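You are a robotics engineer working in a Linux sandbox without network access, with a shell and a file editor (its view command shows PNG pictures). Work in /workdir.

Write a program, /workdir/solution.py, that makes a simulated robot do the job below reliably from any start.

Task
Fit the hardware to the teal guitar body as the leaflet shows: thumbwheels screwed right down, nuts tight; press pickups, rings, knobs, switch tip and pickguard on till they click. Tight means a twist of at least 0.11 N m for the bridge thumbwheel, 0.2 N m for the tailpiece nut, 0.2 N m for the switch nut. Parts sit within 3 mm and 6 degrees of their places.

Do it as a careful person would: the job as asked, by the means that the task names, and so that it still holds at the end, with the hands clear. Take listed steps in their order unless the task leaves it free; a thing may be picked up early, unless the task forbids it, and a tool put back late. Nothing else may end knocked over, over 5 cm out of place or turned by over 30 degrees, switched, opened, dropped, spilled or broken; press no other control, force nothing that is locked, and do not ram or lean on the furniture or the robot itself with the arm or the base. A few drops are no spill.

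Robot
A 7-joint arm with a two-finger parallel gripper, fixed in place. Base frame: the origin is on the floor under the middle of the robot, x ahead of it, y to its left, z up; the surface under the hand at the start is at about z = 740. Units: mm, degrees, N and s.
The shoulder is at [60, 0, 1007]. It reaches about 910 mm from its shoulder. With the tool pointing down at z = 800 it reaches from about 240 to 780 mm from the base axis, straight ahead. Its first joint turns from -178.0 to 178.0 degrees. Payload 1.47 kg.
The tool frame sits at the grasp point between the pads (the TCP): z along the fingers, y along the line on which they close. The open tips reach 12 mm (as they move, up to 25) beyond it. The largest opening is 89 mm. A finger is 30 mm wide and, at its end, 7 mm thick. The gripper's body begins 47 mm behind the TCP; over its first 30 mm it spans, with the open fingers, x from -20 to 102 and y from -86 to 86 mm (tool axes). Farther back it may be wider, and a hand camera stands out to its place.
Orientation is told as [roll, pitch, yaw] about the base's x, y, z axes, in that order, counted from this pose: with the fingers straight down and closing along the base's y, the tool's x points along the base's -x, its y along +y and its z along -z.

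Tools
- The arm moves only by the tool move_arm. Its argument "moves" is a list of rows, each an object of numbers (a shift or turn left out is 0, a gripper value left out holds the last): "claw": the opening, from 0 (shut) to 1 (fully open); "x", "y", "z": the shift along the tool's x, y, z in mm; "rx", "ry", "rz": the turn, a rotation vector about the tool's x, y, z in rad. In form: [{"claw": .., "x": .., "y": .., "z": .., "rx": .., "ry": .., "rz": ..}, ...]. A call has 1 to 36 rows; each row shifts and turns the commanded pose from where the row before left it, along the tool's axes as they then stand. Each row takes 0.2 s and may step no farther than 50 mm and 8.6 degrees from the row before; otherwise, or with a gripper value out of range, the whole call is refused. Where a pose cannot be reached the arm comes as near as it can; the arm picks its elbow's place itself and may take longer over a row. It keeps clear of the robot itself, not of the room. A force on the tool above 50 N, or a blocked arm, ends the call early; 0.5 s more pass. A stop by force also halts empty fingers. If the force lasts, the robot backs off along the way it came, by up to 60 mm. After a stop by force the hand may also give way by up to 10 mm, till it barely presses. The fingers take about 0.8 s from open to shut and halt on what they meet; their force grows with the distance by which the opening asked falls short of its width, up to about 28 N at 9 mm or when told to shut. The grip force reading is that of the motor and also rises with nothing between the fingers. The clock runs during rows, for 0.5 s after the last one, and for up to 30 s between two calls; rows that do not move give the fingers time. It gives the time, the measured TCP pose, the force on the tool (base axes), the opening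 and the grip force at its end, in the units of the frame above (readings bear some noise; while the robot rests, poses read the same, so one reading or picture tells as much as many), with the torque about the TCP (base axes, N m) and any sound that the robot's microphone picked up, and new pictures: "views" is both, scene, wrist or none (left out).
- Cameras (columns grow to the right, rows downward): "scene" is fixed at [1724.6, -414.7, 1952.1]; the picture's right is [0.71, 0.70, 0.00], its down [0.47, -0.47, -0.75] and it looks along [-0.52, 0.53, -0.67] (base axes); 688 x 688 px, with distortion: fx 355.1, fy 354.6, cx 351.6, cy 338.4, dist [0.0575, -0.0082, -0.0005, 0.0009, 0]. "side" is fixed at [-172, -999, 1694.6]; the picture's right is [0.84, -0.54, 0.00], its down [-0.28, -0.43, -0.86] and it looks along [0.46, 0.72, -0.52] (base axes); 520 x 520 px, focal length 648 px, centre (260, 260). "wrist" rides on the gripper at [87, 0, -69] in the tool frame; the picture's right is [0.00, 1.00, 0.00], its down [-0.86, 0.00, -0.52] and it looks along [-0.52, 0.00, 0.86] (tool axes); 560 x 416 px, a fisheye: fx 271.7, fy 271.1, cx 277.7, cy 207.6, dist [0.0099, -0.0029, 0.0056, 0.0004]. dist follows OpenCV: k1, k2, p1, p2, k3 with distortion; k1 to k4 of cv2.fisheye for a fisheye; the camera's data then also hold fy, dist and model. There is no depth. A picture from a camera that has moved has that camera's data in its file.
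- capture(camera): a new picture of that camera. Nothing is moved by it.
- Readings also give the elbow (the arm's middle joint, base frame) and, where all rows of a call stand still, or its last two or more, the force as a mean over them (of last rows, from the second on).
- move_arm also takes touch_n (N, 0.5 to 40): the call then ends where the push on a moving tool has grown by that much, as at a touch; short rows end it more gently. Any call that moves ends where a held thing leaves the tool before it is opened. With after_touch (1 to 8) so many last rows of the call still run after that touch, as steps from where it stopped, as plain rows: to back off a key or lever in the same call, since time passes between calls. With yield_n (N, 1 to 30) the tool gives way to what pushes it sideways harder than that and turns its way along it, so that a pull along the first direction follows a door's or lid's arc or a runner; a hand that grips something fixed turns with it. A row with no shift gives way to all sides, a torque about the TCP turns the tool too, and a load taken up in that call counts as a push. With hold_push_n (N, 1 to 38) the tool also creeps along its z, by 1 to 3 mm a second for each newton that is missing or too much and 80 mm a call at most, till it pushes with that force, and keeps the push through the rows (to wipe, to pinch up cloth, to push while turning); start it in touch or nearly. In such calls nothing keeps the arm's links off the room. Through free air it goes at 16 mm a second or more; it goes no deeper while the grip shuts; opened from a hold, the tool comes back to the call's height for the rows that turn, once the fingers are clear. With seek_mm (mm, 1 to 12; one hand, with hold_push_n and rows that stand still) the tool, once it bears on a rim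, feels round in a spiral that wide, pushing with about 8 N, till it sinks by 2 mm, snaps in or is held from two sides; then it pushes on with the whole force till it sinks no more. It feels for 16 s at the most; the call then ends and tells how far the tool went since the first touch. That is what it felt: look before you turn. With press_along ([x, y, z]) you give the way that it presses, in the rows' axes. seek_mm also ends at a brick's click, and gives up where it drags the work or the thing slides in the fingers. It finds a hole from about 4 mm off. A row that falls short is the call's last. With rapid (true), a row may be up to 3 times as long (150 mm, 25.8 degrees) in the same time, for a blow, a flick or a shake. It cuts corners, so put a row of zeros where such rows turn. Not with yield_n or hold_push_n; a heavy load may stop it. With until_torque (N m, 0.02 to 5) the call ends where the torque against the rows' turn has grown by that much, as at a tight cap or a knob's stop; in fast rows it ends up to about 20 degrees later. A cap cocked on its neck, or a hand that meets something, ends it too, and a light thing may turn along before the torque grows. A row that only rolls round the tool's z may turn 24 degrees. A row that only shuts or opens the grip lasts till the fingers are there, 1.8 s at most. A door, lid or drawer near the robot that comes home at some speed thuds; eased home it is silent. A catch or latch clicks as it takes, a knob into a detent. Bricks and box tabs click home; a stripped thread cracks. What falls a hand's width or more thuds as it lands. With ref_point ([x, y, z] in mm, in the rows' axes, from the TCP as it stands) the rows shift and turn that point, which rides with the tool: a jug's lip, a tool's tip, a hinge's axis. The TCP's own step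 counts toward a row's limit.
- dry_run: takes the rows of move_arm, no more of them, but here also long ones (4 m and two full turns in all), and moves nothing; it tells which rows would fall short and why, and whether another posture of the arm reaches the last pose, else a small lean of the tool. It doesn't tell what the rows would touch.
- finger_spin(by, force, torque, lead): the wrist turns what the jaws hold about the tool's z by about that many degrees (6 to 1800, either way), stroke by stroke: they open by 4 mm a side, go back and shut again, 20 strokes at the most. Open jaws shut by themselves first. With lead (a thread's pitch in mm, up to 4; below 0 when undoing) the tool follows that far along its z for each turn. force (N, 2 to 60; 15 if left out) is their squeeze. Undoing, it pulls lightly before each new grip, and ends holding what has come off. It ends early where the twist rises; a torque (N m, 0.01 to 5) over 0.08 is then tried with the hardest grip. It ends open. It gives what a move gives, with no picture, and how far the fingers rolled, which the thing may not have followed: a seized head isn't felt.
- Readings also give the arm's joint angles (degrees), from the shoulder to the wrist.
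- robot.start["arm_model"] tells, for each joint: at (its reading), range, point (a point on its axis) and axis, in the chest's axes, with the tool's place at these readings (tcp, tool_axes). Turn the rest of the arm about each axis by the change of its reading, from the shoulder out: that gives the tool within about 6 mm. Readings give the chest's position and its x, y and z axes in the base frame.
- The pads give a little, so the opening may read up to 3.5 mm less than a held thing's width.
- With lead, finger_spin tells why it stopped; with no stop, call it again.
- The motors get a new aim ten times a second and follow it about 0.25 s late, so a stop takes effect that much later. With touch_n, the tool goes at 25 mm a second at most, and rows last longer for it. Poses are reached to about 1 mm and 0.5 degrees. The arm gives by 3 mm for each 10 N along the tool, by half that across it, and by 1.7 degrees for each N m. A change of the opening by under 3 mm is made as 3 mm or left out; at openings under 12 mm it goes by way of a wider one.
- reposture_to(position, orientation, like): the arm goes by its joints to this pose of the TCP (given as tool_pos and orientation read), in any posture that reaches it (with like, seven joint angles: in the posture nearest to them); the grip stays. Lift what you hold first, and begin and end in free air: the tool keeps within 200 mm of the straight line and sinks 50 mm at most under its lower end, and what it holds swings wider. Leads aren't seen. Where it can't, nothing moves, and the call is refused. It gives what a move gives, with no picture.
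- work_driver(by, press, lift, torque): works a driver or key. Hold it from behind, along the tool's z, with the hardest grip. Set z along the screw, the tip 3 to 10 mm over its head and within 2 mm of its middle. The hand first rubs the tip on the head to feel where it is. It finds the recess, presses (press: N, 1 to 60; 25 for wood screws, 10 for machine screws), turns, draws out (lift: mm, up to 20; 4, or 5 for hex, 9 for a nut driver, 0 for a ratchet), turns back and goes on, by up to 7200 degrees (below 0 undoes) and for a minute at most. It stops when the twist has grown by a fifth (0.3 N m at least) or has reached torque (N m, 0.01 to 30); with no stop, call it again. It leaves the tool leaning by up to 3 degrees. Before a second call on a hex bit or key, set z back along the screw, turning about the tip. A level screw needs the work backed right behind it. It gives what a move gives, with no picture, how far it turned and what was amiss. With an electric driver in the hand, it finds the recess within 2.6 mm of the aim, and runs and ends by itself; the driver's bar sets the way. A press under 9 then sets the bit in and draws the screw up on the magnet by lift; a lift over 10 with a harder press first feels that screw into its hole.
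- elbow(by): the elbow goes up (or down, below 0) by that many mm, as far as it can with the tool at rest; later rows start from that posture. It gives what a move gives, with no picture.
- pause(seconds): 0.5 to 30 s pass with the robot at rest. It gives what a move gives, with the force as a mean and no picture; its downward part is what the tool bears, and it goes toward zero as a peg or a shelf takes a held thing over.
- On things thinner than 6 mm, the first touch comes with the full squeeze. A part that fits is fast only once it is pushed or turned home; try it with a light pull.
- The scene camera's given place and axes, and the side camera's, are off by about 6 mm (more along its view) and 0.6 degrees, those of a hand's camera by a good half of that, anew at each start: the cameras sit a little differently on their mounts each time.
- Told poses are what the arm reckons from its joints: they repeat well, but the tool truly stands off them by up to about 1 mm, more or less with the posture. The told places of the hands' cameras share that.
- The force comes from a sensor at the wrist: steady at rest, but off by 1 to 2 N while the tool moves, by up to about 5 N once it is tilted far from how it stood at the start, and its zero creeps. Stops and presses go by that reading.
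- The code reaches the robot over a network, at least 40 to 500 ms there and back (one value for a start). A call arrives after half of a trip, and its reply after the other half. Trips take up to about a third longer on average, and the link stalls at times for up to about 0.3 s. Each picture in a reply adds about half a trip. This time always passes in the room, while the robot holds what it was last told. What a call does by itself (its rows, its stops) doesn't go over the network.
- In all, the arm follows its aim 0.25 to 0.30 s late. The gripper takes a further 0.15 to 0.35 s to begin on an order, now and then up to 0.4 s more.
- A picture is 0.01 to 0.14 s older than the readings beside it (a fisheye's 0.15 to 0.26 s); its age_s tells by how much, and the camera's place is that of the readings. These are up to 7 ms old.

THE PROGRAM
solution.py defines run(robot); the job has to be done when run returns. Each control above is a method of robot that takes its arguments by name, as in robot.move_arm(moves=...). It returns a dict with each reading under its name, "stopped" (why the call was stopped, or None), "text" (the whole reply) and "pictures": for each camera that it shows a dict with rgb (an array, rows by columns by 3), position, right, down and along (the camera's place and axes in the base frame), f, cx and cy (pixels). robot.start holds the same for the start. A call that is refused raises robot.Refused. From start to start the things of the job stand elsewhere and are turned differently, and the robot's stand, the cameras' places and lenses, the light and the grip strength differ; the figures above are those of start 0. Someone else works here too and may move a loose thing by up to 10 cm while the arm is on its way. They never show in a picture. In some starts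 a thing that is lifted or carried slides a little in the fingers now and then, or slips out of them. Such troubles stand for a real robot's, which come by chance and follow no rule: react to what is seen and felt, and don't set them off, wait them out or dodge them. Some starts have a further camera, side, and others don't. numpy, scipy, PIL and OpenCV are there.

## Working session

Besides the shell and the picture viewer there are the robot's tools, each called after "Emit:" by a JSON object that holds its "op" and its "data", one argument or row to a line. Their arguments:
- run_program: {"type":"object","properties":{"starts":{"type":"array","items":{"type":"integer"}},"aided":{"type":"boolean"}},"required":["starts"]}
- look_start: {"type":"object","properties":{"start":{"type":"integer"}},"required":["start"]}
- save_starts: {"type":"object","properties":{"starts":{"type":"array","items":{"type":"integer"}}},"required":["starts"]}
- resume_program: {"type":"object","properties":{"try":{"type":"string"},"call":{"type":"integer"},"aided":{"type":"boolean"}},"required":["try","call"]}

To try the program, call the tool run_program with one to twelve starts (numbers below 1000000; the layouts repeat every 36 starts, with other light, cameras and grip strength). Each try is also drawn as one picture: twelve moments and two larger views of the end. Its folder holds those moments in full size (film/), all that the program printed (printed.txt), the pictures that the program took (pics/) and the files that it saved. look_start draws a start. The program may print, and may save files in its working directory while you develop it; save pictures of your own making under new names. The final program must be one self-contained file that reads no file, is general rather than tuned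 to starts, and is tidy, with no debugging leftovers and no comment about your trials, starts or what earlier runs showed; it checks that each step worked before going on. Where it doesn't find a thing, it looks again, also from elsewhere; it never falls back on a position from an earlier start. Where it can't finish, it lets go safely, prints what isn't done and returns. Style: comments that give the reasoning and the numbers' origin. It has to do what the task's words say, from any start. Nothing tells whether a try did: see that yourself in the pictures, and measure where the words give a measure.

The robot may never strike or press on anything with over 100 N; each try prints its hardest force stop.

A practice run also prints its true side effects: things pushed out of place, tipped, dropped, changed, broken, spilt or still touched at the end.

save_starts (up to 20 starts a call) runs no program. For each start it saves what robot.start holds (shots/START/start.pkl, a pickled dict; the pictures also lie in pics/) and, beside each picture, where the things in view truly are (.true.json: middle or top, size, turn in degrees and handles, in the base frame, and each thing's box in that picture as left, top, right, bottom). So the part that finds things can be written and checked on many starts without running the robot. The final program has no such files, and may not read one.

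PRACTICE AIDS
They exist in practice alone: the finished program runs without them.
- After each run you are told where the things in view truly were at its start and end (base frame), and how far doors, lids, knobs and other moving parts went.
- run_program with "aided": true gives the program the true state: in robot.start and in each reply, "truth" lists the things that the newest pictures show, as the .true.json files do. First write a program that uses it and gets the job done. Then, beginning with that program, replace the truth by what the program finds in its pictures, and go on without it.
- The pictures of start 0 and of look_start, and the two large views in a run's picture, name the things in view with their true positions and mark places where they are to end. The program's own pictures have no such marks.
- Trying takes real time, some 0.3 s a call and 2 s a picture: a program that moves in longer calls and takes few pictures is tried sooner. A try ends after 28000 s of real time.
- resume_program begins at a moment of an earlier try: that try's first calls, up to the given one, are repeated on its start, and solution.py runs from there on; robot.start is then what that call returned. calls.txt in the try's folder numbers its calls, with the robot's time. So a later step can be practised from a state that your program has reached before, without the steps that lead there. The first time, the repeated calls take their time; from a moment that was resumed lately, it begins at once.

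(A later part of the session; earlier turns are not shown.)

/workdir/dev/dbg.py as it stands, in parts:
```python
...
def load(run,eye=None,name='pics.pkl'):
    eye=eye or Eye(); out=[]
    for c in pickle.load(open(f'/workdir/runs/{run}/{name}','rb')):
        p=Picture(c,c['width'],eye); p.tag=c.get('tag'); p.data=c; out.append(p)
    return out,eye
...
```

Emit:
{"op": "run_program", "data": {
  "starts": [2028,2040,2041,2042,2043,2044,2045,2046,2047,2048,2049,2050]
}}

```text
start 2028: the program ran to its end; ended at 2716 s after 1081 calls; force stops 0; side effects: none; picture: runs/033_start2028/film.png
truly, at the start (base frame, mm): guitar body middle [609.0, 23.0, 777.0], turned -90.0 degrees; guitar bridge middle [633.0, 405.0, 755.0], turned 0.0 degrees; tailpiece middle [670.0, 404.0, 756.0], turned 2.0 degrees; control plate middle [718.0, 365.0, 757.0], turned -90.0 degrees; bridge thumbwheel middle [545.0, 472.0, 749.0], turned -131.0 degrees; bridge thumbwheel middle [485.0, 365.0, 752.0], turned -90.0 degrees; tailpiece nut middle [593.0, 475.0, 748.0], turned 126.0 degrees; tailpiece nut middle [591.0, 338.0, 754.0], turned 20.0 degrees; neck pickup middle [389.0, -288.0, 753.0], turned 164.0 degrees; middle pickup middle [512.0, -255.0, 761.0], turned -90.0 degrees; bridge pickup middle [503.0, -335.0, 761.0], turned -19.0 degrees; pickup ring middle [612.0, -280.0, 752.0], turned -90.0 degrees; pickup ring middle [612.0, -370.0, 752.0], turned -90.0 degrees; switch nut middle [485.0, 303.0, 752.0], turned -90.0 degrees; switch tip middle [532.0, 270.0, 754.0], turned -168.0 degrees; dome knob middle [417.0, 433.0, 749.0], turned 168.0 degrees
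truly, at the end (base frame, mm): guitar body middle [609.0, 23.0, 777.0], turned -90.0 degrees; guitar bridge middle [614.0, 99.0, 802.0], turned 90.0 degrees; tailpiece middle [613.0, 148.0, 795.0], turned -90.0 degrees; control plate middle [520.0, 74.0, 785.0], turned -91.0 degrees; bridge thumbwheel middle [651.0, 99.0, 791.0], turned 82.0 degrees; bridge thumbwheel middle [577.0, 99.0, 791.0], turned -96.0 degrees; tailpiece nut middle [654.0, 149.0, 800.0], turned -160.0 degrees; tailpiece nut middle [572.0, 149.0, 800.0], turned 148.0 degrees; neck pickup middle [614.0, -63.0, 786.0], turned -90.0 degrees; middle pickup middle [614.0, -6.0, 786.0], turned 91.0 degrees; bridge pickup middle [614.0, 51.0, 786.0], turned -90.0 degrees; pickup ring middle [614.0, 51.0, 789.0], turned -89.0 degrees; pickup ring middle [614.0, -63.0, 789.0], turned 90.0 degrees; switch nut middle [520.0, 11.0, 791.0], turned 113.0 degrees; switch tip middle [520.0, 11.0, 812.0], turned 80.0 degrees; dome knob middle [520.0, 103.0, 800.0], turned 60.0 degrees
the part slipped out of the fingers; trying again
All the hardware is fitted.

start 2040: the program ran to its end; ended at 2758 s after 1231 calls; force stops 0; side effects: none; picture: runs/033_start2040/film.png
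truly, at the start (base frame, mm): guitar body middle [609.0, 23.0, 777.0], turned -90.0 degrees; guitar bridge middle [633.0, 405.0, 755.0], turned 0.0 degrees; tailpiece middle [670.0, 330.0, 756.0], turned 0.0 degrees; control plate middle [718.0, 365.0, 757.0], turned -90.0 degrees; bridge thumbwheel middle [509.0, 468.0, 750.0], turned 8.0 degrees; bridge thumbwheel middle [485.0, 365.0, 752.0], turned -90.0 degrees; tailpiece nut middle [586.0, 455.0, 754.0], turned -109.0 degrees; tailpiece nut middle [596.0, 292.0, 755.0], turned -170.0 degrees; neck pickup middle [470.0, -399.0, 761.0], turned 50.0 degrees; middle pickup middle [537.0, -238.0, 757.0], turned 102.0 degrees; bridge pickup middle [422.0, -275.0, 753.0], turned -6.0 degrees; pickup ring middle [612.0, -280.0, 752.0], turned -90.0 degrees; pickup ring middle [612.0, -370.0, 752.0], turned -90.0 degrees; switch nut middle [460.0, 258.0, 749.0], turned -172.0 degrees; switch tip middle [564.0, 252.0, 746.0], turned -60.0 degrees; dome knob middle [427.0, 389.0, 749.0], turned 104.0 degrees
truly, at the end (base frame, mm): guitar body middle [608.0, 22.0, 777.0], turned -90.0 degrees; guitar bridge middle [613.0, 99.0, 802.0], turned 90.0 degrees; tailpiece middle [611.0, 147.0, 795.0], turned 90.0 degrees; control plate middle [518.0, 75.0, 785.0], turned -90.0 degrees; bridge thumbwheel middle [650.0, 99.0, 791.0], turned -178.0 degrees; bridge thumbwheel middle [576.0, 98.0, 791.0], turned -92.0 degrees; tailpiece nut middle [653.0, 149.0, 800.0], turned -107.0 degrees; tailpiece nut middle [571.0, 148.0, 800.0], turned -55.0 degrees; neck pickup middle [613.0, -64.0, 786.0], turned 90.0 degrees; middle pickup middle [613.0, -7.0, 786.0], turned 90.0 degrees; bridge pickup middle [613.0, 50.0,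 786.0], turned 90.0 degrees; pickup ring middle [613.0, 50.0, 789.0], turned 91.0 degrees; pickup ring middle [613.0, -64.0, 789.0], turned 91.0 degrees; switch nut middle [519.0, 10.0, 791.0], turned -126.0 degrees; switch tip middle [519.0, 10.0, 811.0], turned -5.0 degrees; dome knob middle [518.0, 142.0, 800.0], turned 3.0 degrees
the tailpiece nut isn't between the fingers; trying again
the part slipped out of the fingers; trying again
the part slipped out of the fingers; trying again
All the hardware is fitted.

start 2041: the program ran to its end; ended at 2907 s after 1100 calls; force stops 0; side effects: none; picture: runs/033_start2041/film.png
truly, at the start (base frame, mm): guitar body middle [609.0, 23.0, 777.0], turned -90.0 degrees; guitar bridge middle [633.0, 405.0, 755.0], turned 0.0 degrees; tailpiece middle [670.0, 330.0, 756.0], turned 0.0 degrees; control plate middle [718.0, 365.0, 757.0], turned -90.0 degrees; bridge thumbwheel middle [506.0, 459.0, 752.0], turned -59.0 degrees; bridge thumbwheel middle [485.0, 365.0, 752.0], turned -90.0 degrees; tailpiece nut middle [585.0, 463.0, 754.0], turned -141.0 degrees; tailpiece nut middle [591.0, 365.0, 754.0], turned -90.0 degrees; neck pickup middle [438.0, -396.0, 759.0], turned 51.0 degrees; middle pickup middle [509.0, -293.0, 757.0], turned -156.0 degrees; bridge pickup middle [429.0, -212.0, 753.0], turned 170.0 degrees; pickup ring middle [608.0, -233.0, 752.0], turned 160.0 degrees; pickup ring middle [561.0, -374.0, 752.0], turned -70.0 degrees; switch nut middle [497.0, 247.0, 744.0], turned -22.0 degrees; switch tip middle [602.0, 272.0, 754.0], turned 56.0 degrees; dome knob middle [358.0, 438.0, 749.0], turned -82.0 degrees
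truly, at the end (base frame, mm): guitar body middle [609.0, 22.0, 777.0], turned -90.0 degrees; guitar bridge middle [615.0, 99.0, 802.0], turned 90.0 degrees; tailpiece middle [613.0, 147.0, 795.0], turned -90.0 degrees; control plate middle [520.0, 75.0, 785.0], turned -91.0 degrees; bridge thumbwheel middle [651.0, 98.0, 791.0], turned 47.0 degrees; bridge thumbwheel middle [577.0, 98.0, 791.0], turned -146.0 degrees; tailpiece nut middle [655.0, 148.0, 800.0], turned -82.0 degrees; tailpiece nut middle [573.0, 148.0, 800.0], turned 56.0 degrees; neck pickup middle [614.0, -64.0, 786.0], turned 90.0 degrees; middle pickup middle [614.0, -7.0, 786.0], turned -90.0 degrees; bridge pickup middle [614.0, 50.0, 786.0], turned -90.0 degrees; pickup ring middle [614.0, 50.0, 789.0], turned -90.0 degrees; pickup ring middle [614.0, -64.0, 789.0], turned 90.0 degrees; switch nut middle [520.0, 10.0, 791.0], turned 132.0 degrees; switch tip middle [520.0, 10.0, 811.0], turned 68.0 degrees; dome knob middle [520.0, 62.0, 800.0], turned 122.0 degrees
All the hardware is fitted.

start 2042: the program ran to its end; ended at 2725 s after 1029 calls; force stops 0; side effects: none; picture: runs/033_start2042/film.png
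truly, at the start (base frame, mm): guitar body middle [611.0, 11.0, 777.0], turned -89.0 degrees; guitar bridge middle [609.0, 438.0, 755.0], turned -27.0 degrees; tailpiece middle [683.0, 325.0, 756.0], turned -1.0 degrees; control plate middle [732.0, 359.0, 757.0], turned -91.0 degrees; bridge thumbwheel middle [446.0, 466.0, 744.0], turned -9.0 degrees; bridge thumbwheel middle [499.0, 362.0, 752.0], turned -91.0 degrees; tailpiece nut middle [509.0, 473.0, 748.0], turned -104.0 degrees; tailpiece nut middle [605.0, 361.0, 754.0], turned -91.0 degrees; neck pickup middle [316.0, -278.0, 753.0], turned -156.0 degrees; middle pickup middle [499.0, -269.0, 757.0], turned 147.0 degrees; bridge pickup middle [512.0, -315.0, 761.0], turned -90.0 degrees; pickup ring middle [612.0, -280.0, 752.0], turned -90.0 degrees; pickup ring middle [612.0, -370.0, 752.0], turned -90.0 degrees; switch nut middle [435.0, 284.0, 744.0], turned 150.0 degrees; switch tip middle [589.0, 271.0, 754.0], turned -90.0 degrees; dome knob middle [440.0, 389.0, 749.0], turned 71.0 degrees
truly, at the end (base frame, mm): guitar body middle [611.0, 11.0, 777.0], turned -89.0 degrees; guitar bridge middle [616.0, 87.0, 802.0], turned -89.0 degrees; tailpiece middle [613.0, 136.0, 795.0], turned 91.0 degrees; control plate middle [521.0, 61.0, 785.0], turned -90.0 degrees; bridge thumbwheel middle [652.0, 87.0, 791.0], turned -10.0 degrees; bridge thumbwheel middle [578.0, 86.0, 791.0], turned 120.0 degrees; tailpiece nut middle [655.0, 137.0, 800.0], turned -151.0 degrees; tailpiece nut middle [573.0, 136.0, 800.0], turned 118.0 degrees; neck pickup middle [617.0, -75.0, 785.0], turned -90.0 degrees; middle pickup middle [616.0, -18.0, 786.0], turned 91.0 degrees; bridge pickup middle [615.0,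 39.0, 786.0], turned -89.0 degrees; pickup ring middle [615.0, 39.0, 789.0], turned 90.0 degrees; pickup ring middle [617.0, -75.0, 789.0], turned 90.0 degrees; switch nut middle [522.0, -2.0, 791.0], turned -163.0 degrees; switch tip middle [522.0, -2.0, 812.0], turned 64.0 degrees; dome knob middle [520.0, 130.0, 800.0], turned 16.0 degrees
All the hardware is fitted.

start 2043: the program ran to its end; ended at 2347 s after 1122 calls; force stops 0; side effects: none; picture: runs/033_start2043/film.png
truly, at the start (base frame, mm): guitar body middle [609.0, -27.0, 777.0], turned -90.0 degrees; guitar bridge middle [628.0, 361.0, 755.0], turned -2.0 degrees; tailpiece middle [663.0, 285.0, 756.0], turned -2.0 degrees; control plate middle [712.0, 318.0, 757.0], turned -92.0 degrees; bridge thumbwheel middle [502.0, 415.0, 752.0], turned 2.0 degrees; bridge thumbwheel middle [479.0, 326.0, 752.0], turned -92.0 degrees; tailpiece nut middle [571.0, 396.0, 754.0], turned 38.0 degrees; tailpiece nut middle [592.0, 307.0, 754.0], turned 177.0 degrees; neck pickup middle [470.0, -446.0, 761.0], turned -120.0 degrees; middle pickup middle [515.0, -362.0, 757.0], turned -145.0 degrees; bridge pickup middle [417.0, -298.0, 753.0], turned -114.0 degrees; pickup ring middle [597.0, -307.0, 752.0], turned 89.0 degrees; pickup ring middle [612.0, -420.0, 752.0], turned -90.0 degrees; switch nut middle [503.0, 229.0, 752.0], turned -132.0 degrees; switch tip middle [660.0, 369.0, 754.0], turned 96.0 degrees; dome knob middle [392.0, 410.0, 749.0], turned -56.0 degrees
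truly, at the end (base frame, mm): guitar body middle [609.0, -28.0, 777.0], turned -90.0 degrees; guitar bridge middle [614.0, 48.0, 802.0], turned -90.0 degrees; tailpiece middle [613.0, 97.0, 795.0], turned -90.0 degrees; control plate middle [520.0, 25.0, 785.0], turned -91.0 degrees; bridge thumbwheel middle [651.0, 48.0, 791.0], turned 156.0 degrees; bridge thumbwheel middle [577.0, 48.0, 791.0], turned -88.0 degrees; tailpiece nut middle [573.0, 98.0, 800.0], turned 32.0 degrees; tailpiece nut middle [655.0, 98.0, 800.0], turned 130.0 degrees; neck pickup middle [614.0, -114.0, 786.0], turned -90.0 degrees; middle pickup middle [614.0, -57.0, 786.0], turned 90.0 degrees; bridge pickup middle [614.0, 0.0, 786.0], turned -90.0 degrees; pickup ring middle [614.0, -114.0, 789.0], turned -91.0 degrees; pickup ring middle [614.0, 0.0, 789.0], turned -90.0 degrees; switch nut middle [520.0, -40.0, 791.0], turned 16.0 degrees; switch tip middle [520.0, -40.0, 812.0], turned 4.0 degrees; dome knob middle [520.0, 12.0, 800.0], turned -162.0 degrees
the switch tip is no longer where it was; trying again
All the hardware is fitted.

start 2044: the program ran to its end; ended at 2688 s after 1176 calls; force stops 0; side effects: none; picture: runs/033_start2044/film.png
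truly, at the start (base frame, mm): guitar body middle [609.0, 23.0, 777.0], turned -90.0 degrees; guitar bridge middle [638.0, 399.0, 755.0], turned 1.0 degrees; tailpiece middle [676.0, 325.0, 756.0], turned 1.0 degrees; control plate middle [724.0, 361.0, 757.0], turned -89.0 degrees; bridge thumbwheel middle [490.0, 419.0, 752.0], turned -89.0 degrees; bridge thumbwheel middle [491.0, 357.0, 752.0], turned -89.0 degrees; tailpiece nut middle [597.0, 454.0, 754.0], turned -103.0 degrees; tailpiece nut middle [600.0, 325.0, 754.0], turned 4.0 degrees; neck pickup middle [367.0, -421.0, 753.0], turned 9.0 degrees; middle pickup middle [456.0, -212.0, 753.0], turned 109.0 degrees; bridge pickup middle [428.0, -325.0, 753.0], turned -179.0 degrees; pickup ring middle [575.0, -275.0, 752.0], turned -176.0 degrees; pickup ring middle [612.0, -358.0, 752.0], turned 93.0 degrees; switch nut middle [516.0, 271.0, 752.0], turned -4.0 degrees; switch tip middle [546.0, 478.0, 746.0], turned -157.0 degrees; dome knob middle [333.0, 422.0, 749.0], turned 9.0 degrees
truly, at the end (base frame, mm): guitar body middle [607.0, 20.0, 777.0], turned -91.0 degrees; guitar bridge middle [613.0, 96.0, 802.0], turned -90.0 degrees; tailpiece middle [611.0, 145.0, 795.0], turned -90.0 degrees; control plate middle [518.0, 73.0, 785.0], turned -91.0 degrees; bridge thumbwheel middle [575.0, 97.0, 791.0], turned 29.0 degrees; bridge thumbwheel middle [649.0, 96.0, 791.0], turned -87.0 degrees; tailpiece nut middle [653.0, 146.0, 800.0], turned -129.0 degrees; tailpiece nut middle [571.0, 147.0, 800.0], turned -2.0 degrees; neck pickup middle [611.0, -66.0, 786.0], turned 89.0 degrees; middle pickup middle [611.0, -9.0, 786.0], turned -90.0 degrees; bridge pickup middle [612.0, 48.0, 786.0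], turned -90.0 degrees; pickup ring middle [612.0, 48.0, 789.0], turned -89.0 degrees; pickup ring middle [611.0, -66.0, 789.0], turned -90.0 degrees; switch nut middle [517.0, 9.0, 791.0], turned -8.0 degrees; switch tip middle [517.0, 9.0, 812.0], turned 86.0 degrees; dome knob middle [518.0, 61.0, 800.0], turned -43.0 degrees
the part slipped out of the fingers; trying again
the part slipped out of the fingers; trying again
All the hardware is fitted.

start 2045: the program ran to its end; ended at 2673 s after 1287 calls; force stops 0; side effects: none; picture: runs/033_start2045/film.png
truly, at the start (base frame, mm): guitar body middle [609.0, 73.0, 777.0], turned -90.0 degrees; guitar bridge middle [574.0, 290.0, 747.0], turned 103.0 degrees; tailpiece middle [670.0, 380.0, 756.0], turned 0.0 degrees; control plate middle [718.0, 415.0, 757.0], turned -90.0 degrees; bridge thumbwheel middle [474.0, 459.0, 752.0], turned -65.0 degrees; bridge thumbwheel middle [485.0, 415.0, 752.0], turned -90.0 degrees; tailpiece nut middle [582.0, 524.0, 748.0], turned -54.0 degrees; tailpiece nut middle [591.0, 415.0, 754.0], turned -90.0 degrees; neck pickup middle [486.0, -350.0, 761.0], turned -151.0 degrees; middle pickup middle [421.0, -159.0, 749.0], turned 155.0 degrees; bridge pickup middle [521.0, -232.0, 761.0], turned 91.0 degrees; pickup ring middle [612.0, -230.0, 752.0], turned -90.0 degrees; pickup ring middle [612.0, -320.0, 752.0], turned -90.0 degrees; switch nut middle [452.0, 311.0, 749.0], turned 63.0 degrees; switch tip middle [603.0, 467.0, 754.0], turned -34.0 degrees; dome knob middle [417.0, 493.0, 749.0], turned 27.0 degrees
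truly, at the end (base frame, mm): guitar body middle [609.0, 73.0, 777.0], turned -90.0 degrees; guitar bridge middle [614.0, 148.0, 802.0], turned -90.0 degrees; tailpiece middle [613.0, 198.0, 795.0], turned 90.0 degrees; control plate middle [520.0, 124.0, 785.0], turned -91.0 degrees; bridge thumbwheel middle [651.0, 149.0, 791.0], turned -119.0 degrees; bridge thumbwheel middle [577.0, 149.0, 791.0], turned -91.0 degrees; tailpiece nut middle [655.0, 199.0, 800.0], turned 75.0 degrees; tailpiece nut middle [573.0, 199.0, 800.0], turned 56.0 degrees; neck pickup middle [614.0, -13.0, 786.0], turned -90.0 degrees; middle pickup middle [614.0, 44.0, 786.0], turned -90.0 degrees; bridge pickup middle [614.0, 101.0, 785.0], turned -90.0 degrees; pickup ring middle [614.0, 101.0, 790.0], turned -90.0 degrees; pickup ring middle [614.0, -13.0, 789.0], turned 91.0 degrees; switch nut middle [520.0, 61.0, 791.0], turned 110.0 degrees; switch tip middle [520.0, 61.0, 811.0], turned 70.0 degrees; dome knob middle [520.0, 193.0, 800.0], turned -24.0 degrees
the tailpiece is no longer where it was; trying again
All the hardware is fitted.

start 2046: the program ran to its end; ended at 2475 s after 1112 calls; force stops 0; side effects: none; picture: runs/033_start2046/film.png
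truly, at the start (base frame, mm): guitar body middle [609.0, 23.0, 777.0], turned -90.0 degrees; guitar bridge middle [633.0, 405.0, 755.0], turned 0.0 degrees; tailpiece middle [670.0, 330.0, 756.0], turned 0.0 degrees; control plate middle [718.0, 365.0, 757.0], turned -90.0 degrees; bridge thumbwheel middle [485.0, 427.0, 752.0], turned -90.0 degrees; bridge thumbwheel middle [485.0, 365.0, 752.0], turned -90.0 degrees; tailpiece nut middle [583.0, 472.0, 750.0], turned -176.0 degrees; tailpiece nut middle [591.0, 365.0, 754.0], turned -90.0 degrees; neck pickup middle [481.0, -389.0, 761.0], turned 78.0 degrees; middle pickup middle [425.0, -322.0, 753.0], turned -180.0 degrees; bridge pickup middle [512.0, -315.0, 761.0], turned -90.0 degrees; pickup ring middle [610.0, -236.0, 752.0], turned 97.0 degrees; pickup ring middle [612.0, -370.0, 752.0], turned -90.0 degrees; switch nut middle [470.0, 290.0, 752.0], turned -10.0 degrees; dome knob middle [390.0, 420.0, 749.0], turned 47.0 degrees; dome knob middle [373.0, 300.0, 749.0], turned -70.0 degrees
truly, at the end (base frame, mm): guitar body middle [609.0, 23.0, 777.0], turned -90.0 degrees; guitar bridge middle [614.0, 99.0, 802.0], turned 91.0 degrees; tailpiece middle [612.0, 148.0, 795.0], turned 91.0 degrees; control plate middle [520.0, 74.0, 785.0], turned -91.0 degrees; bridge thumbwheel middle [650.0, 99.0, 791.0], turned -139.0 degrees; bridge thumbwheel middle [576.0, 99.0, 791.0], turned 116.0 degrees; tailpiece nut middle [654.0, 149.0, 800.0], turned -83.0 degrees; tailpiece nut middle [572.0, 149.0, 800.0], turned 56.0 degrees; neck pickup middle [614.0, -63.0, 786.0], turned 90.0 degrees; middle pickup middle [614.0, -6.0, 786.0], turned 90.0 degrees; bridge pickup middle [614.0, 51.0, 786.0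], turned -90.0 degrees; pickup ring middle [614.0, -63.0, 789.0], turned 91.0 degrees; pickup ring middle [614.0, 51.0, 789.0], turned -91.0 degrees; switch nut middle [520.0, 11.0, 791.0], turned 22.0 degrees; switch tip middle [520.0, 11.0, 811.0], turned 75.0 degrees; dome knob middle [519.0, 63.0, 800.0], turned -107.0 degrees
the thumbwheel is no longer where it was; trying again
All the hardware is fitted.

start 2047: the program ran to its end; ended at 2434 s after 1148 calls; force stops 0; side effects: none; picture: runs/033_start2047/film.png
truly, at the start (base frame, mm): guitar body middle [609.0, 73.0, 777.0], turned -90.0 degrees; guitar bridge middle [633.0, 455.0, 755.0], turned 0.0 degrees; tailpiece middle [670.0, 380.0, 756.0], turned 0.0 degrees; control plate middle [718.0, 415.0, 757.0], turned -90.0 degrees; bridge thumbwheel middle [515.0, 509.0, 752.0], turned 34.0 degrees; bridge thumbwheel middle [485.0, 415.0, 752.0], turned -90.0 degrees; tailpiece nut middle [586.0, 509.0, 754.0], turned -131.0 degrees; tailpiece nut middle [591.0, 415.0, 754.0], turned -90.0 degrees; neck pickup middle [345.0, -376.0, 753.0], turned 122.0 degrees; middle pickup middle [428.0, -189.0, 749.0], turned -150.0 degrees; bridge pickup middle [505.0, -215.0, 761.0], turned 76.0 degrees; pickup ring middle [612.0, -230.0, 752.0], turned -90.0 degrees; pickup ring middle [612.0, -320.0, 752.0], turned -90.0 degrees; switch nut middle [477.0, 309.0, 750.0], turned -105.0 degrees; switch tip middle [673.0, 465.0, 754.0], turned 10.0 degrees; dome knob middle [398.0, 520.0, 749.0], turned 60.0 degrees
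truly, at the end (base frame, mm): guitar body middle [609.0, 73.0, 777.0], turned -90.0 degrees; guitar bridge middle [615.0, 149.0, 802.0], turned 90.0 degrees; tailpiece middle [613.0, 198.0, 795.0], turned 90.0 degrees; control plate middle [520.0, 124.0, 785.0], turned -91.0 degrees; bridge thumbwheel middle [651.0, 149.0, 791.0], turned -119.0 degrees; bridge thumbwheel middle [577.0, 149.0, 791.0], turned -36.0 degrees; tailpiece nut middle [573.0, 199.0, 800.0], turned 161.0 degrees; tailpiece nut middle [655.0, 199.0, 800.0], turned -57.0 degrees; neck pickup middle [614.0, -13.0, 786.0], turned -90.0 degrees; middle pickup middle [614.0, 44.0, 786.0], turned 91.0 degrees; bridge pickup middle [614.0, 101.0, 785.0], turned 90.0 degrees; pickup ring middle [614.0, 101.0, 789.0], turned -89.0 degrees; pickup ring middle [614.0, -13.0, 789.0], turned 91.0 degrees; switch nut middle [520.0, 60.0, 791.0], turned -137.0 degrees; switch tip middle [520.0, 60.0, 811.0], turned 91.0 degrees; dome knob middle [520.0, 192.0, 800.0], turned -97.0 degrees
the knob is no longer where it was; trying again
All the hardware is fitted.

start 2048: the program ran to its end; ended at 2412 s after 1045 calls; force stops 0; side effects: none; picture: runs/033_start2048/film.png
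truly, at the start (base frame, mm): guitar body middle [609.0, 23.0, 777.0], turned -90.0 degrees; guitar bridge middle [633.0, 405.0, 755.0], turned 0.0 degrees; tailpiece middle [670.0, 330.0, 756.0], turned 0.0 degrees; control plate middle [718.0, 365.0, 757.0], turned -90.0 degrees; bridge thumbwheel middle [485.0, 427.0, 752.0], turned -90.0 degrees; bridge thumbwheel middle [479.0, 379.0, 752.0], turned 148.0 degrees; tailpiece nut middle [579.0, 430.0, 754.0], turned -5.0 degrees; tailpiece nut middle [603.0, 307.0, 755.0], turned -147.0 degrees; neck pickup middle [481.0, -398.0, 761.0], turned 29.0 degrees; middle pickup middle [425.0, -249.0, 753.0], turned -171.0 degrees; bridge pickup middle [515.0, -306.0, 761.0], turned -139.0 degrees; pickup ring middle [601.0, -253.0, 752.0], turned -10.0 degrees; pickup ring middle [612.0, -370.0, 752.0], turned -90.0 degrees; switch nut middle [507.0, 256.0, 749.0], turned 72.0 degrees; switch tip middle [544.0, 249.0, 746.0], turned -81.0 degrees; dome knob middle [393.0, 423.0, 749.0], turned 97.0 degrees
truly, at the end (base frame, mm): guitar body middle [608.0, 22.0, 777.0], turned -90.0 degrees; guitar bridge middle [613.0, 99.0, 802.0], turned 90.0 degrees; tailpiece middle [612.0, 147.0, 795.0], turned 90.0 degrees; control plate middle [519.0, 73.0, 785.0], turned -91.0 degrees; bridge thumbwheel middle [576.0, 98.0, 791.0], turned -61.0 degrees; bridge thumbwheel middle [650.0, 99.0, 791.0], turned -101.0 degrees; tailpiece nut middle [571.0, 148.0, 800.0], turned -27.0 degrees; tailpiece nut middle [653.0, 149.0, 800.0], turned 61.0 degrees; neck pickup middle [613.0, -64.0, 786.0], turned 90.0 degrees; middle pickup middle [613.0, -7.0, 786.0], turned 90.0 degrees; bridge pickup middle [613.0, 50.0, 786.0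], turned -90.0 degrees; pickup ring middle [613.0, 50.0, 789.0], turned -89.0 degrees; pickup ring middle [613.0, -64.0, 789.0], turned 90.0 degrees; switch nut middle [519.0, 10.0, 791.0], turned 68.0 degrees; switch tip middle [519.0, 10.0, 812.0], turned -165.0 degrees; dome knob middle [519.0, 102.0, 800.0], turned 41.0 degrees
All the hardware is fitted.

start 2049: the program ran to its end; ended at 2499 s after 1112 calls; force stops 0; side effects: none; picture: runs/033_start2049/film.png
truly, at the start (base frame, mm): guitar body middle [609.0, -77.0, 777.0], turned -90.0 degrees; guitar bridge middle [633.0, 305.0, 755.0], turned 0.0 degrees; tailpiece middle [663.0, 203.0, 756.0], turned 180.0 degrees; control plate middle [718.0, 265.0, 757.0], turned -90.0 degrees; bridge thumbwheel middle [485.0, 327.0, 752.0], turned -90.0 degrees; bridge thumbwheel middle [485.0, 265.0, 752.0], turned -90.0 degrees; tailpiece nut middle [653.0, 375.0, 748.0], turned 0.0 degrees; tailpiece nut middle [591.0, 265.0, 754.0], turned -90.0 degrees; neck pickup middle [473.0, -476.0, 761.0], turned 109.0 degrees; middle pickup middle [429.0, -350.0, 749.0], turned 36.0 degrees; bridge pickup middle [512.0, -415.0, 761.0], turned -90.0 degrees; pickup ring middle [612.0, -349.0, 752.0], turned -62.0 degrees; pickup ring middle [612.0, -470.0, 752.0], turned -90.0 degrees; switch nut middle [449.0, 208.0, 749.0], turned -2.0 degrees; switch tip middle [574.0, 222.0, 754.0], turned -55.0 degrees; dome knob middle [477.0, 381.0, 751.0], turned 177.0 degrees
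truly, at the end (base frame, mm): guitar body middle [609.0, -78.0, 777.0], turned -90.0 degrees; guitar bridge middle [614.0, -2.0, 802.0], turned -90.0 degrees; tailpiece middle [612.0, 47.0, 795.0], turned -90.0 degrees; control plate middle [519.0, -25.0, 785.0], turned -90.0 degrees; bridge thumbwheel middle [576.0, -2.0, 791.0], turned 12.0 degrees; bridge thumbwheel middle [650.0, -2.0, 791.0], turned 156.0 degrees; tailpiece nut middle [654.0, 48.0, 800.0], turned -97.0 degrees; tailpiece nut middle [572.0, 48.0, 800.0], turned -37.0 degrees; neck pickup middle [613.0, -164.0, 786.0], turned 90.0 degrees; middle pickup middle [613.0, -107.0, 786.0], turned 90.0 degrees; bridge pickup middle [613.0, -50.0, 786.0], turned -90.0 degrees; pickup ring middle [613.0, -50.0, 789.0], turned 90.0 degrees; pickup ring middle [613.0, -164.0, 789.0], turned -90.0 degrees; switch nut middle [519.0, -90.0, 791.0], turned 77.0 degrees; switch tip middle [519.0, -90.0, 812.0], turned 75.0 degrees; dome knob middle [519.0, 2.0, 800.0], turned 36.0 degrees
All the hardware is fitted.

start 2050: the program ran to its end; ended at 2438 s after 1114 calls; force stops 0; side effects: none; picture: runs/033_start2050/film.png
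truly, at the start (base frame, mm): guitar body middle [605.0, -43.0, 777.0], turned -90.0 degrees; guitar bridge middle [642.0, 349.0, 755.0], turned -2.0 degrees; tailpiece middle [677.0, 272.0, 756.0], turned -2.0 degrees; control plate middle [726.0, 306.0, 757.0], turned -92.0 degrees; bridge thumbwheel middle [495.0, 375.0, 752.0], turned -92.0 degrees; bridge thumbwheel middle [493.0, 313.0, 752.0], turned -92.0 degrees; tailpiece nut middle [601.0, 372.0, 754.0], turned -92.0 degrees; tailpiece nut middle [599.0, 310.0, 754.0], turned -92.0 degrees; neck pickup middle [364.0, -400.0, 753.0], turned 151.0 degrees; middle pickup middle [512.0, -305.0, 761.0], turned -90.0 degrees; bridge pickup middle [512.0, -365.0, 761.0], turned -90.0 degrees; pickup ring middle [612.0, -330.0, 752.0], turned -90.0 degrees; pickup ring middle [612.0, -420.0, 752.0], turned -90.0 degrees; switch nut middle [469.0, 210.0, 750.0], turned -111.0 degrees; switch tip middle [578.0, 182.0, 746.0], turned -41.0 degrees; dome knob middle [450.0, 422.0, 749.0], turned -137.0 degrees
truly, at the end (base frame, mm): guitar body middle [606.0, -44.0, 777.0], turned -90.0 degrees; guitar bridge middle [612.0, 32.0, 802.0], turned 90.0 degrees; tailpiece middle [611.0, 81.0, 795.0], turned 90.0 degrees; control plate middle [517.0, 10.0, 785.0], turned -91.0 degrees; bridge thumbwheel middle [648.0, 32.0, 791.0], turned -89.0 degrees; bridge thumbwheel middle [574.0, 33.0, 791.0], turned -95.0 degrees; tailpiece nut middle [652.0, 82.0, 800.0], turned 169.0 degrees; tailpiece nut middle [570.0, 83.0, 800.0], turned 158.0 degrees; neck pickup middle [610.0, -130.0, 786.0], turned -90.0 degrees; middle pickup middle [610.0, -73.0, 786.0], turned 90.0 degrees; bridge pickup middle [611.0, -16.0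, 786.0], turned 90.0 degrees; pickup ring middle [611.0, -16.0, 789.0], turned -91.0 degrees; pickup ring middle [610.0, -130.0, 789.0], turned -90.0 degrees; switch nut middle [516.0, -55.0, 791.0], turned -69.0 degrees; switch tip middle [516.0, -55.0, 811.0], turned 52.0 degrees; dome knob middle [517.0, 37.0, 800.0], turned -139.0 degrees
the part slipped out of the fingers; trying again
All the hardware is fitted.
```

```bash
cd /workdir; ls; ls -d runs/033_*; md5sum solution.py; wc -l solution.py; ls runs/033_start2041* ; ls runs/033_start2041*/film
```

```text
dev
old
pics
runs
shots
solution.py
start0
v
runs/033_start2028
runs/033_start2040
runs/033_start2041
runs/033_start2042
runs/033_start2043
runs/033_start2044
runs/033_start2045
runs/033_start2046
runs/033_start2047
runs/033_start2048
runs/033_start2049
runs/033_start2050
5d28de81abff40820e398400eb34df49  solution.py
2039 solution.py
calls.txt
film
film.png
pics
printed.txt
solution.py
00_0s.png
01_38s.png
02_84s.png
03_164s.png
04_334s.png
05_609s.png
06_923s.png
07_1475s.png
08_1730s.png
09_2022s.png
10_2546s.png
11_2907s.png
```

View /workdir/runs/033_start2041/film.png

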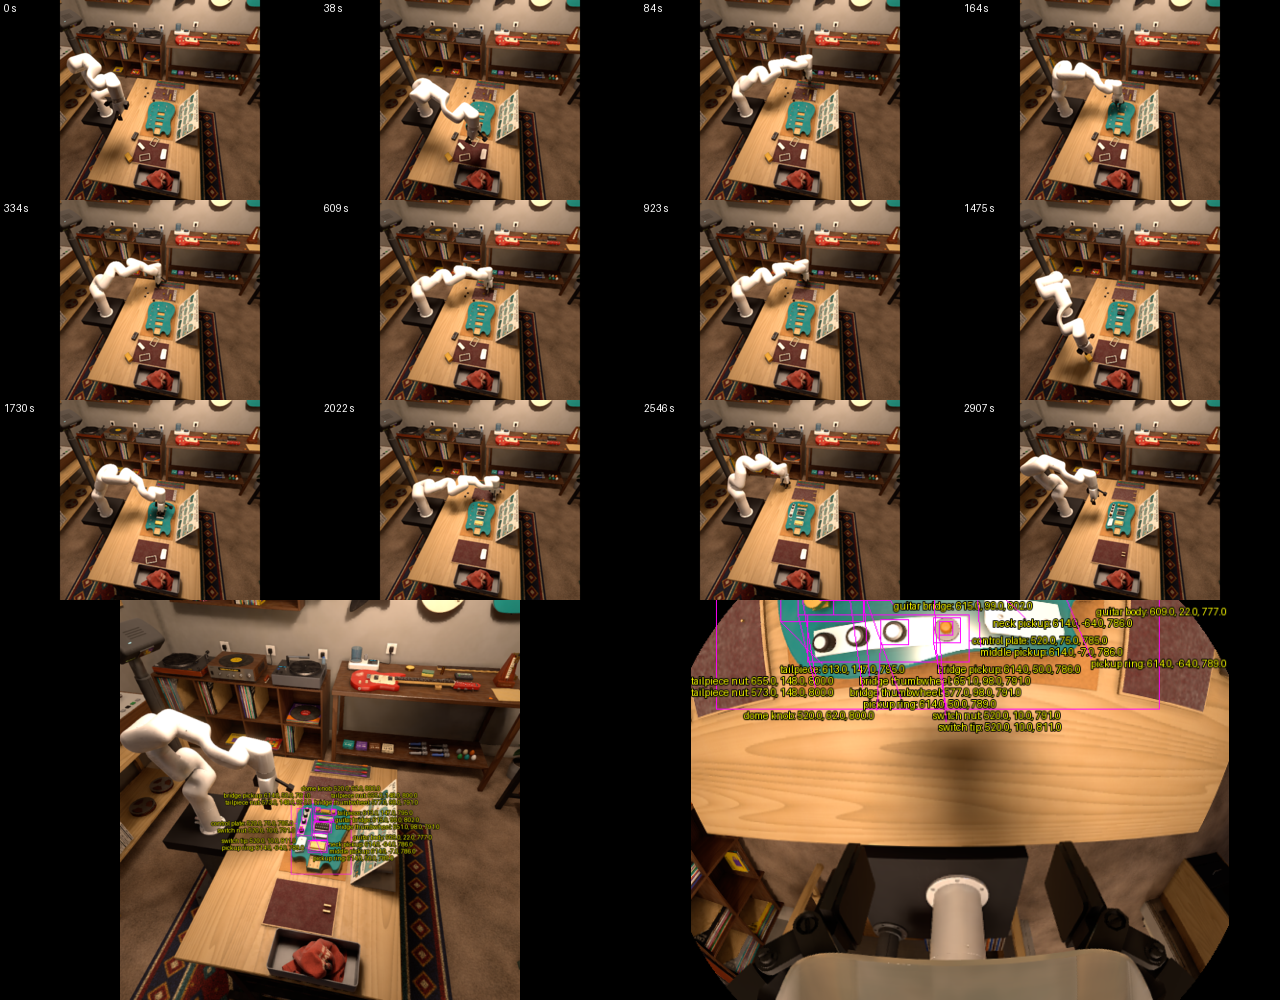

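```bash
cd /workdir; cat runs/033_start2041/printed.txt; for d in runs/033_*; do cmp $d/solution.py solution.py; done; python -c "
from PIL import Image
print(Image.open('runs/033_start2041/film.png').size)"; ls runs/033_start2041/pics | tail
```

```text
All the hardware is fitted.
(1280, 1000)
970_wrist.json
970_wrist.png
972_wrist.json
972_wrist.png
974_wrist.json
974_wrist.png
980_wrist.json
980_wrist.png
992_wrist.json
992_wrist.png
```

```bash
cd /workdir; cat dev/raw.py | head -60; tail -25 runs/033_start2041/calls.txt | cut -c1-200; sed -n '/^def run/,$p' solution.py
```

```text
"offline access to the pictures of a plain (unlogged) run"
from replay import *
import p8_scene
def rawpic(run,n,eye,width=88.8):
    d=json.load(open(f'/workdir/runs/{run}/pics/{n:03d}_wrist.json')); d['rgb']=cv2.imread(f'/workdir/runs/{run}/pics/{n:03d}_wrist.png')[...,::-1]
    return Picture(d,width,eye)
def numbers(run): return sorted(num(j) for j in glob.glob(f'/workdir/runs/{run}/pics/*_wrist.json'))
class FakeArm:
    def __init__(s,eye): s.eye=eye; s.bumps=[]; s.p=[]
    def orbit(s,*a): out,s.p=s.p[:3],s.p[3:]; return out
def scene_at_start(run):
    eye=Eye(); ns=numbers(run); first=rawpic(run,1,eye); eye.wood=wood_colour(first)
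    pics=[rawpic(run,n,eye) for n in ns[2:6]]; sc=Scene(FakeArm(eye))
    sc.fit_body(pics,[match_body([rawpic(run,1,eye)]),match_body(pics)],True); return sc
1076 2859.1 s move_arm
1077 2861.3 s move_arm
1078 2863.3 s move_arm
1079 2865.4 s move_arm
1080 2868.6 s reposture_to
1081 2870.1 s move_arm
1082 2872.3 s move_arm
1083 2875.0 s move_arm
1084 2878.1 s move_arm
1085 2879.7 s move_arm
1086 2881.4 s move_arm
1087 2883.1 s move_arm
1088 2884.7 s move_arm
1089 2886.4 s move_arm
1090 2888.0 s move_arm
1091 2889.7 s move_arm
1092 2891.3 s move_arm
1093 2893.0 s move_arm
1094 2894.6 s move_arm
1095 2896.3 s move_arm
1096 2898.6 s move_arm
1097 2900.8 s move_arm
1098 2902.1 s move_arm
1099 2904.1 s reposture_to
1100 2906.9 s move_arm
def run(robot):
    job = Job(robot)
    for stage in (job.assemble, job.park):
        try:
            stage()
        except Trouble as trouble:
            print(f"Stopped: {trouble}.")
    left = [seat.kind for seat in STEPS[len(job.scene.fitted):]]
    print("Not fitted: " + ", ".join(left) + "." if left else "All the hardware is fitted.")
```

```bash
cd /workdir; cat > /tmp/a.py <<'E'
import glob,cv2,numpy as np
runs=sorted(glob.glob('/workdir/runs/033_*'))
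tiles=[]
for r in runs:
    im=cv2.imread(r+'/film.png')
    t=im[600:760,690:1230].copy()
    cv2.putText(t,r[-4:],(5,150),0,0.6,(0,0,255),2)
    tiles.append(t)
rows=[np.hstack(tiles[i:i+2]) for i in range(0,12,2)]
cv2.imwrite('/workdir/v/end033.png',np.vstack(rows))
f=sorted(glob.glob(runs[0]+'/film/*'))[-1]; print(cv2.imread(f).shape)
E
python /tmp/a.py
```

```text
(400, 640, 3)
```

View /workdir/v/end033.png

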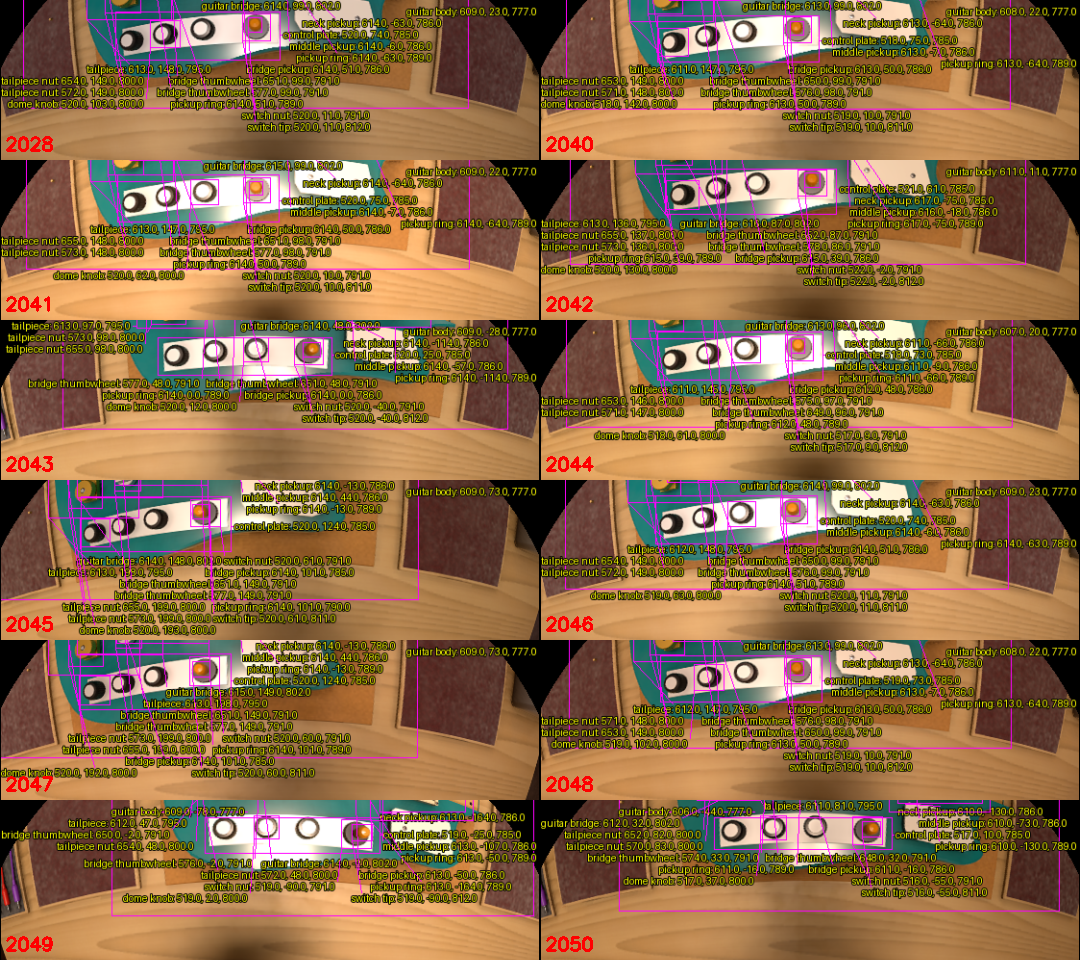

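```bash
cd /workdir; ls shots | head -50 | tr '\n' ' '; f=$(ls shots/*/pics/*scene.true.json | head -1); echo $f; python - <<E
import json
d=json.load(open("$f"))
print(type(d), len(d))
for t in (d if isinstance(d,list) else d.get('things',d)): print(t if isinstance(t,str) else {k:t[k] for k in list(t)[:3]})
E
grep -n -i "pickguard\|guard" solution.py | head -50
```

```text
0 1 10 1000 1001 1002 1003 1004 1005 1006 1007 1008 1009 1010 1011 1012 1013 1014 1015 1016 1017 1018 1019 1020 1021 1022 1023 1024 1025 1026 1027 1028 1029 1030 1031 1032 1033 1034 1035 1036 1037 1038 1039 1040 1041 1042 1043 1044 1045 1046 shots/0/pics/000_scene.true.json
<class 'dict'> 2
{'name': 'guitar body', 'centre': [608.0, 37.0, 777.0], 'size': [386.0, 274.0, 67.0]}
{'name': 'guitar bridge', 'centre': [633.0, 405.0, 755.0], 'size': [14.0, 88.0, 14.0]}
{'name': 'tailpiece', 'centre': [670.0, 330.0, 756.0], 'size': [20.0, 104.0, 16.0]}
{'name': 'control plate', 'centre': [718.0, 365.0, 757.0], 'size': [172.0, 32.0, 3.0]}
{'name': 'bridge thumbwheel', 'centre': [485.0, 427.0, 752.0], 'size': [22.0, 22.0, 8.0]}
{'name': 'bridge thumbwheel', 'centre': [485.0, 365.0, 752.0], 'size': [22.0, 22.0, 8.0]}
{'name': 'tailpiece nut', 'centre': [635.0, 477.0, 746.0], 'size': [25.0, 25.0, 13.0]}
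{'name': 'tailpiece nut', 'centre': [599.0, 350.0, 754.0], 'size': [25.0, 25.0, 13.0]}
{'name': 'neck pickup', 'centre': [339.0, -305.0, 753.0], 'size': [38.0, 70.0, 27.0]}
{'name': 'middle pickup', 'centre': [497.0, -235.0, 757.0], 'size': [18.0, 70.0, 27.0]}
{'name': 'bridge pickup', 'centre': [512.0, -315.0, 761.0], 'size': [38.0, 70.0, 27.0]}
{'name': 'pickup ring', 'centre': [612.0, -280.0, 752.0], 'size': [50.0, 82.0, 9.0]}
{'name': 'pickup ring', 'centre': [612.0, -370.0, 752.0], 'size': [50.0, 82.0, 9.0]}
{'name': 'switch nut', 'centre': [485.0, 303.0, 752.0], 'size': [26.0, 26.0, 9.0]}
{'name': 'switch tip', 'centre': [625.0, 308.0, 754.0], 'size': [12.0, 12.0, 20.0]}
{'name': 'dome knob', 'centre': [324.0, 440.0, 749.0], 'size': [22.0, 22.0, 18.0]}
454:SOCKETS = [(-79, -69), (-79, -117)]             # for the pickguard's pegs
461:GUARD = [(-44.5, 16), (-29, 22.5), (35, 18.5), (41, 10), (41, -16.5), (36, -21), (-35.5, -20.5), (-44, 9)]
497:    "pickguard": Shape([[(x, y, z) for x, y in GUARD for z in (0, 3)]] + [rod(4.5, -7.7, 0, (x, 0)) for x in (-24, 24)],
502:           "middle pickup": "pale", "neck pickup": "gold", "ring": "cream", "control plate": "pale", "pickguard": "pale"}
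506:STILTS = {"control plate": 8, "pickguard": 4.5}
512:    "ring": (0, 12, 40, 70, 90), "control plate": (0, -18, 18, -35, 35), "pickguard": (0, -20, 20, 180)})
529:    "pickguard": [(Y, 41.5, (-29, 0, 0), (35, 0, 3))],
546:    + [Seat("switch tip", SWITCH, ANY, 17.5, 23, 26, "press"), Seat("pickguard", (-79, -93), (90,), 8.8, 10, 21, "press")])
1242:    for kinds in (("control plate", "pickguard", "neck pickup", "ring"),
```

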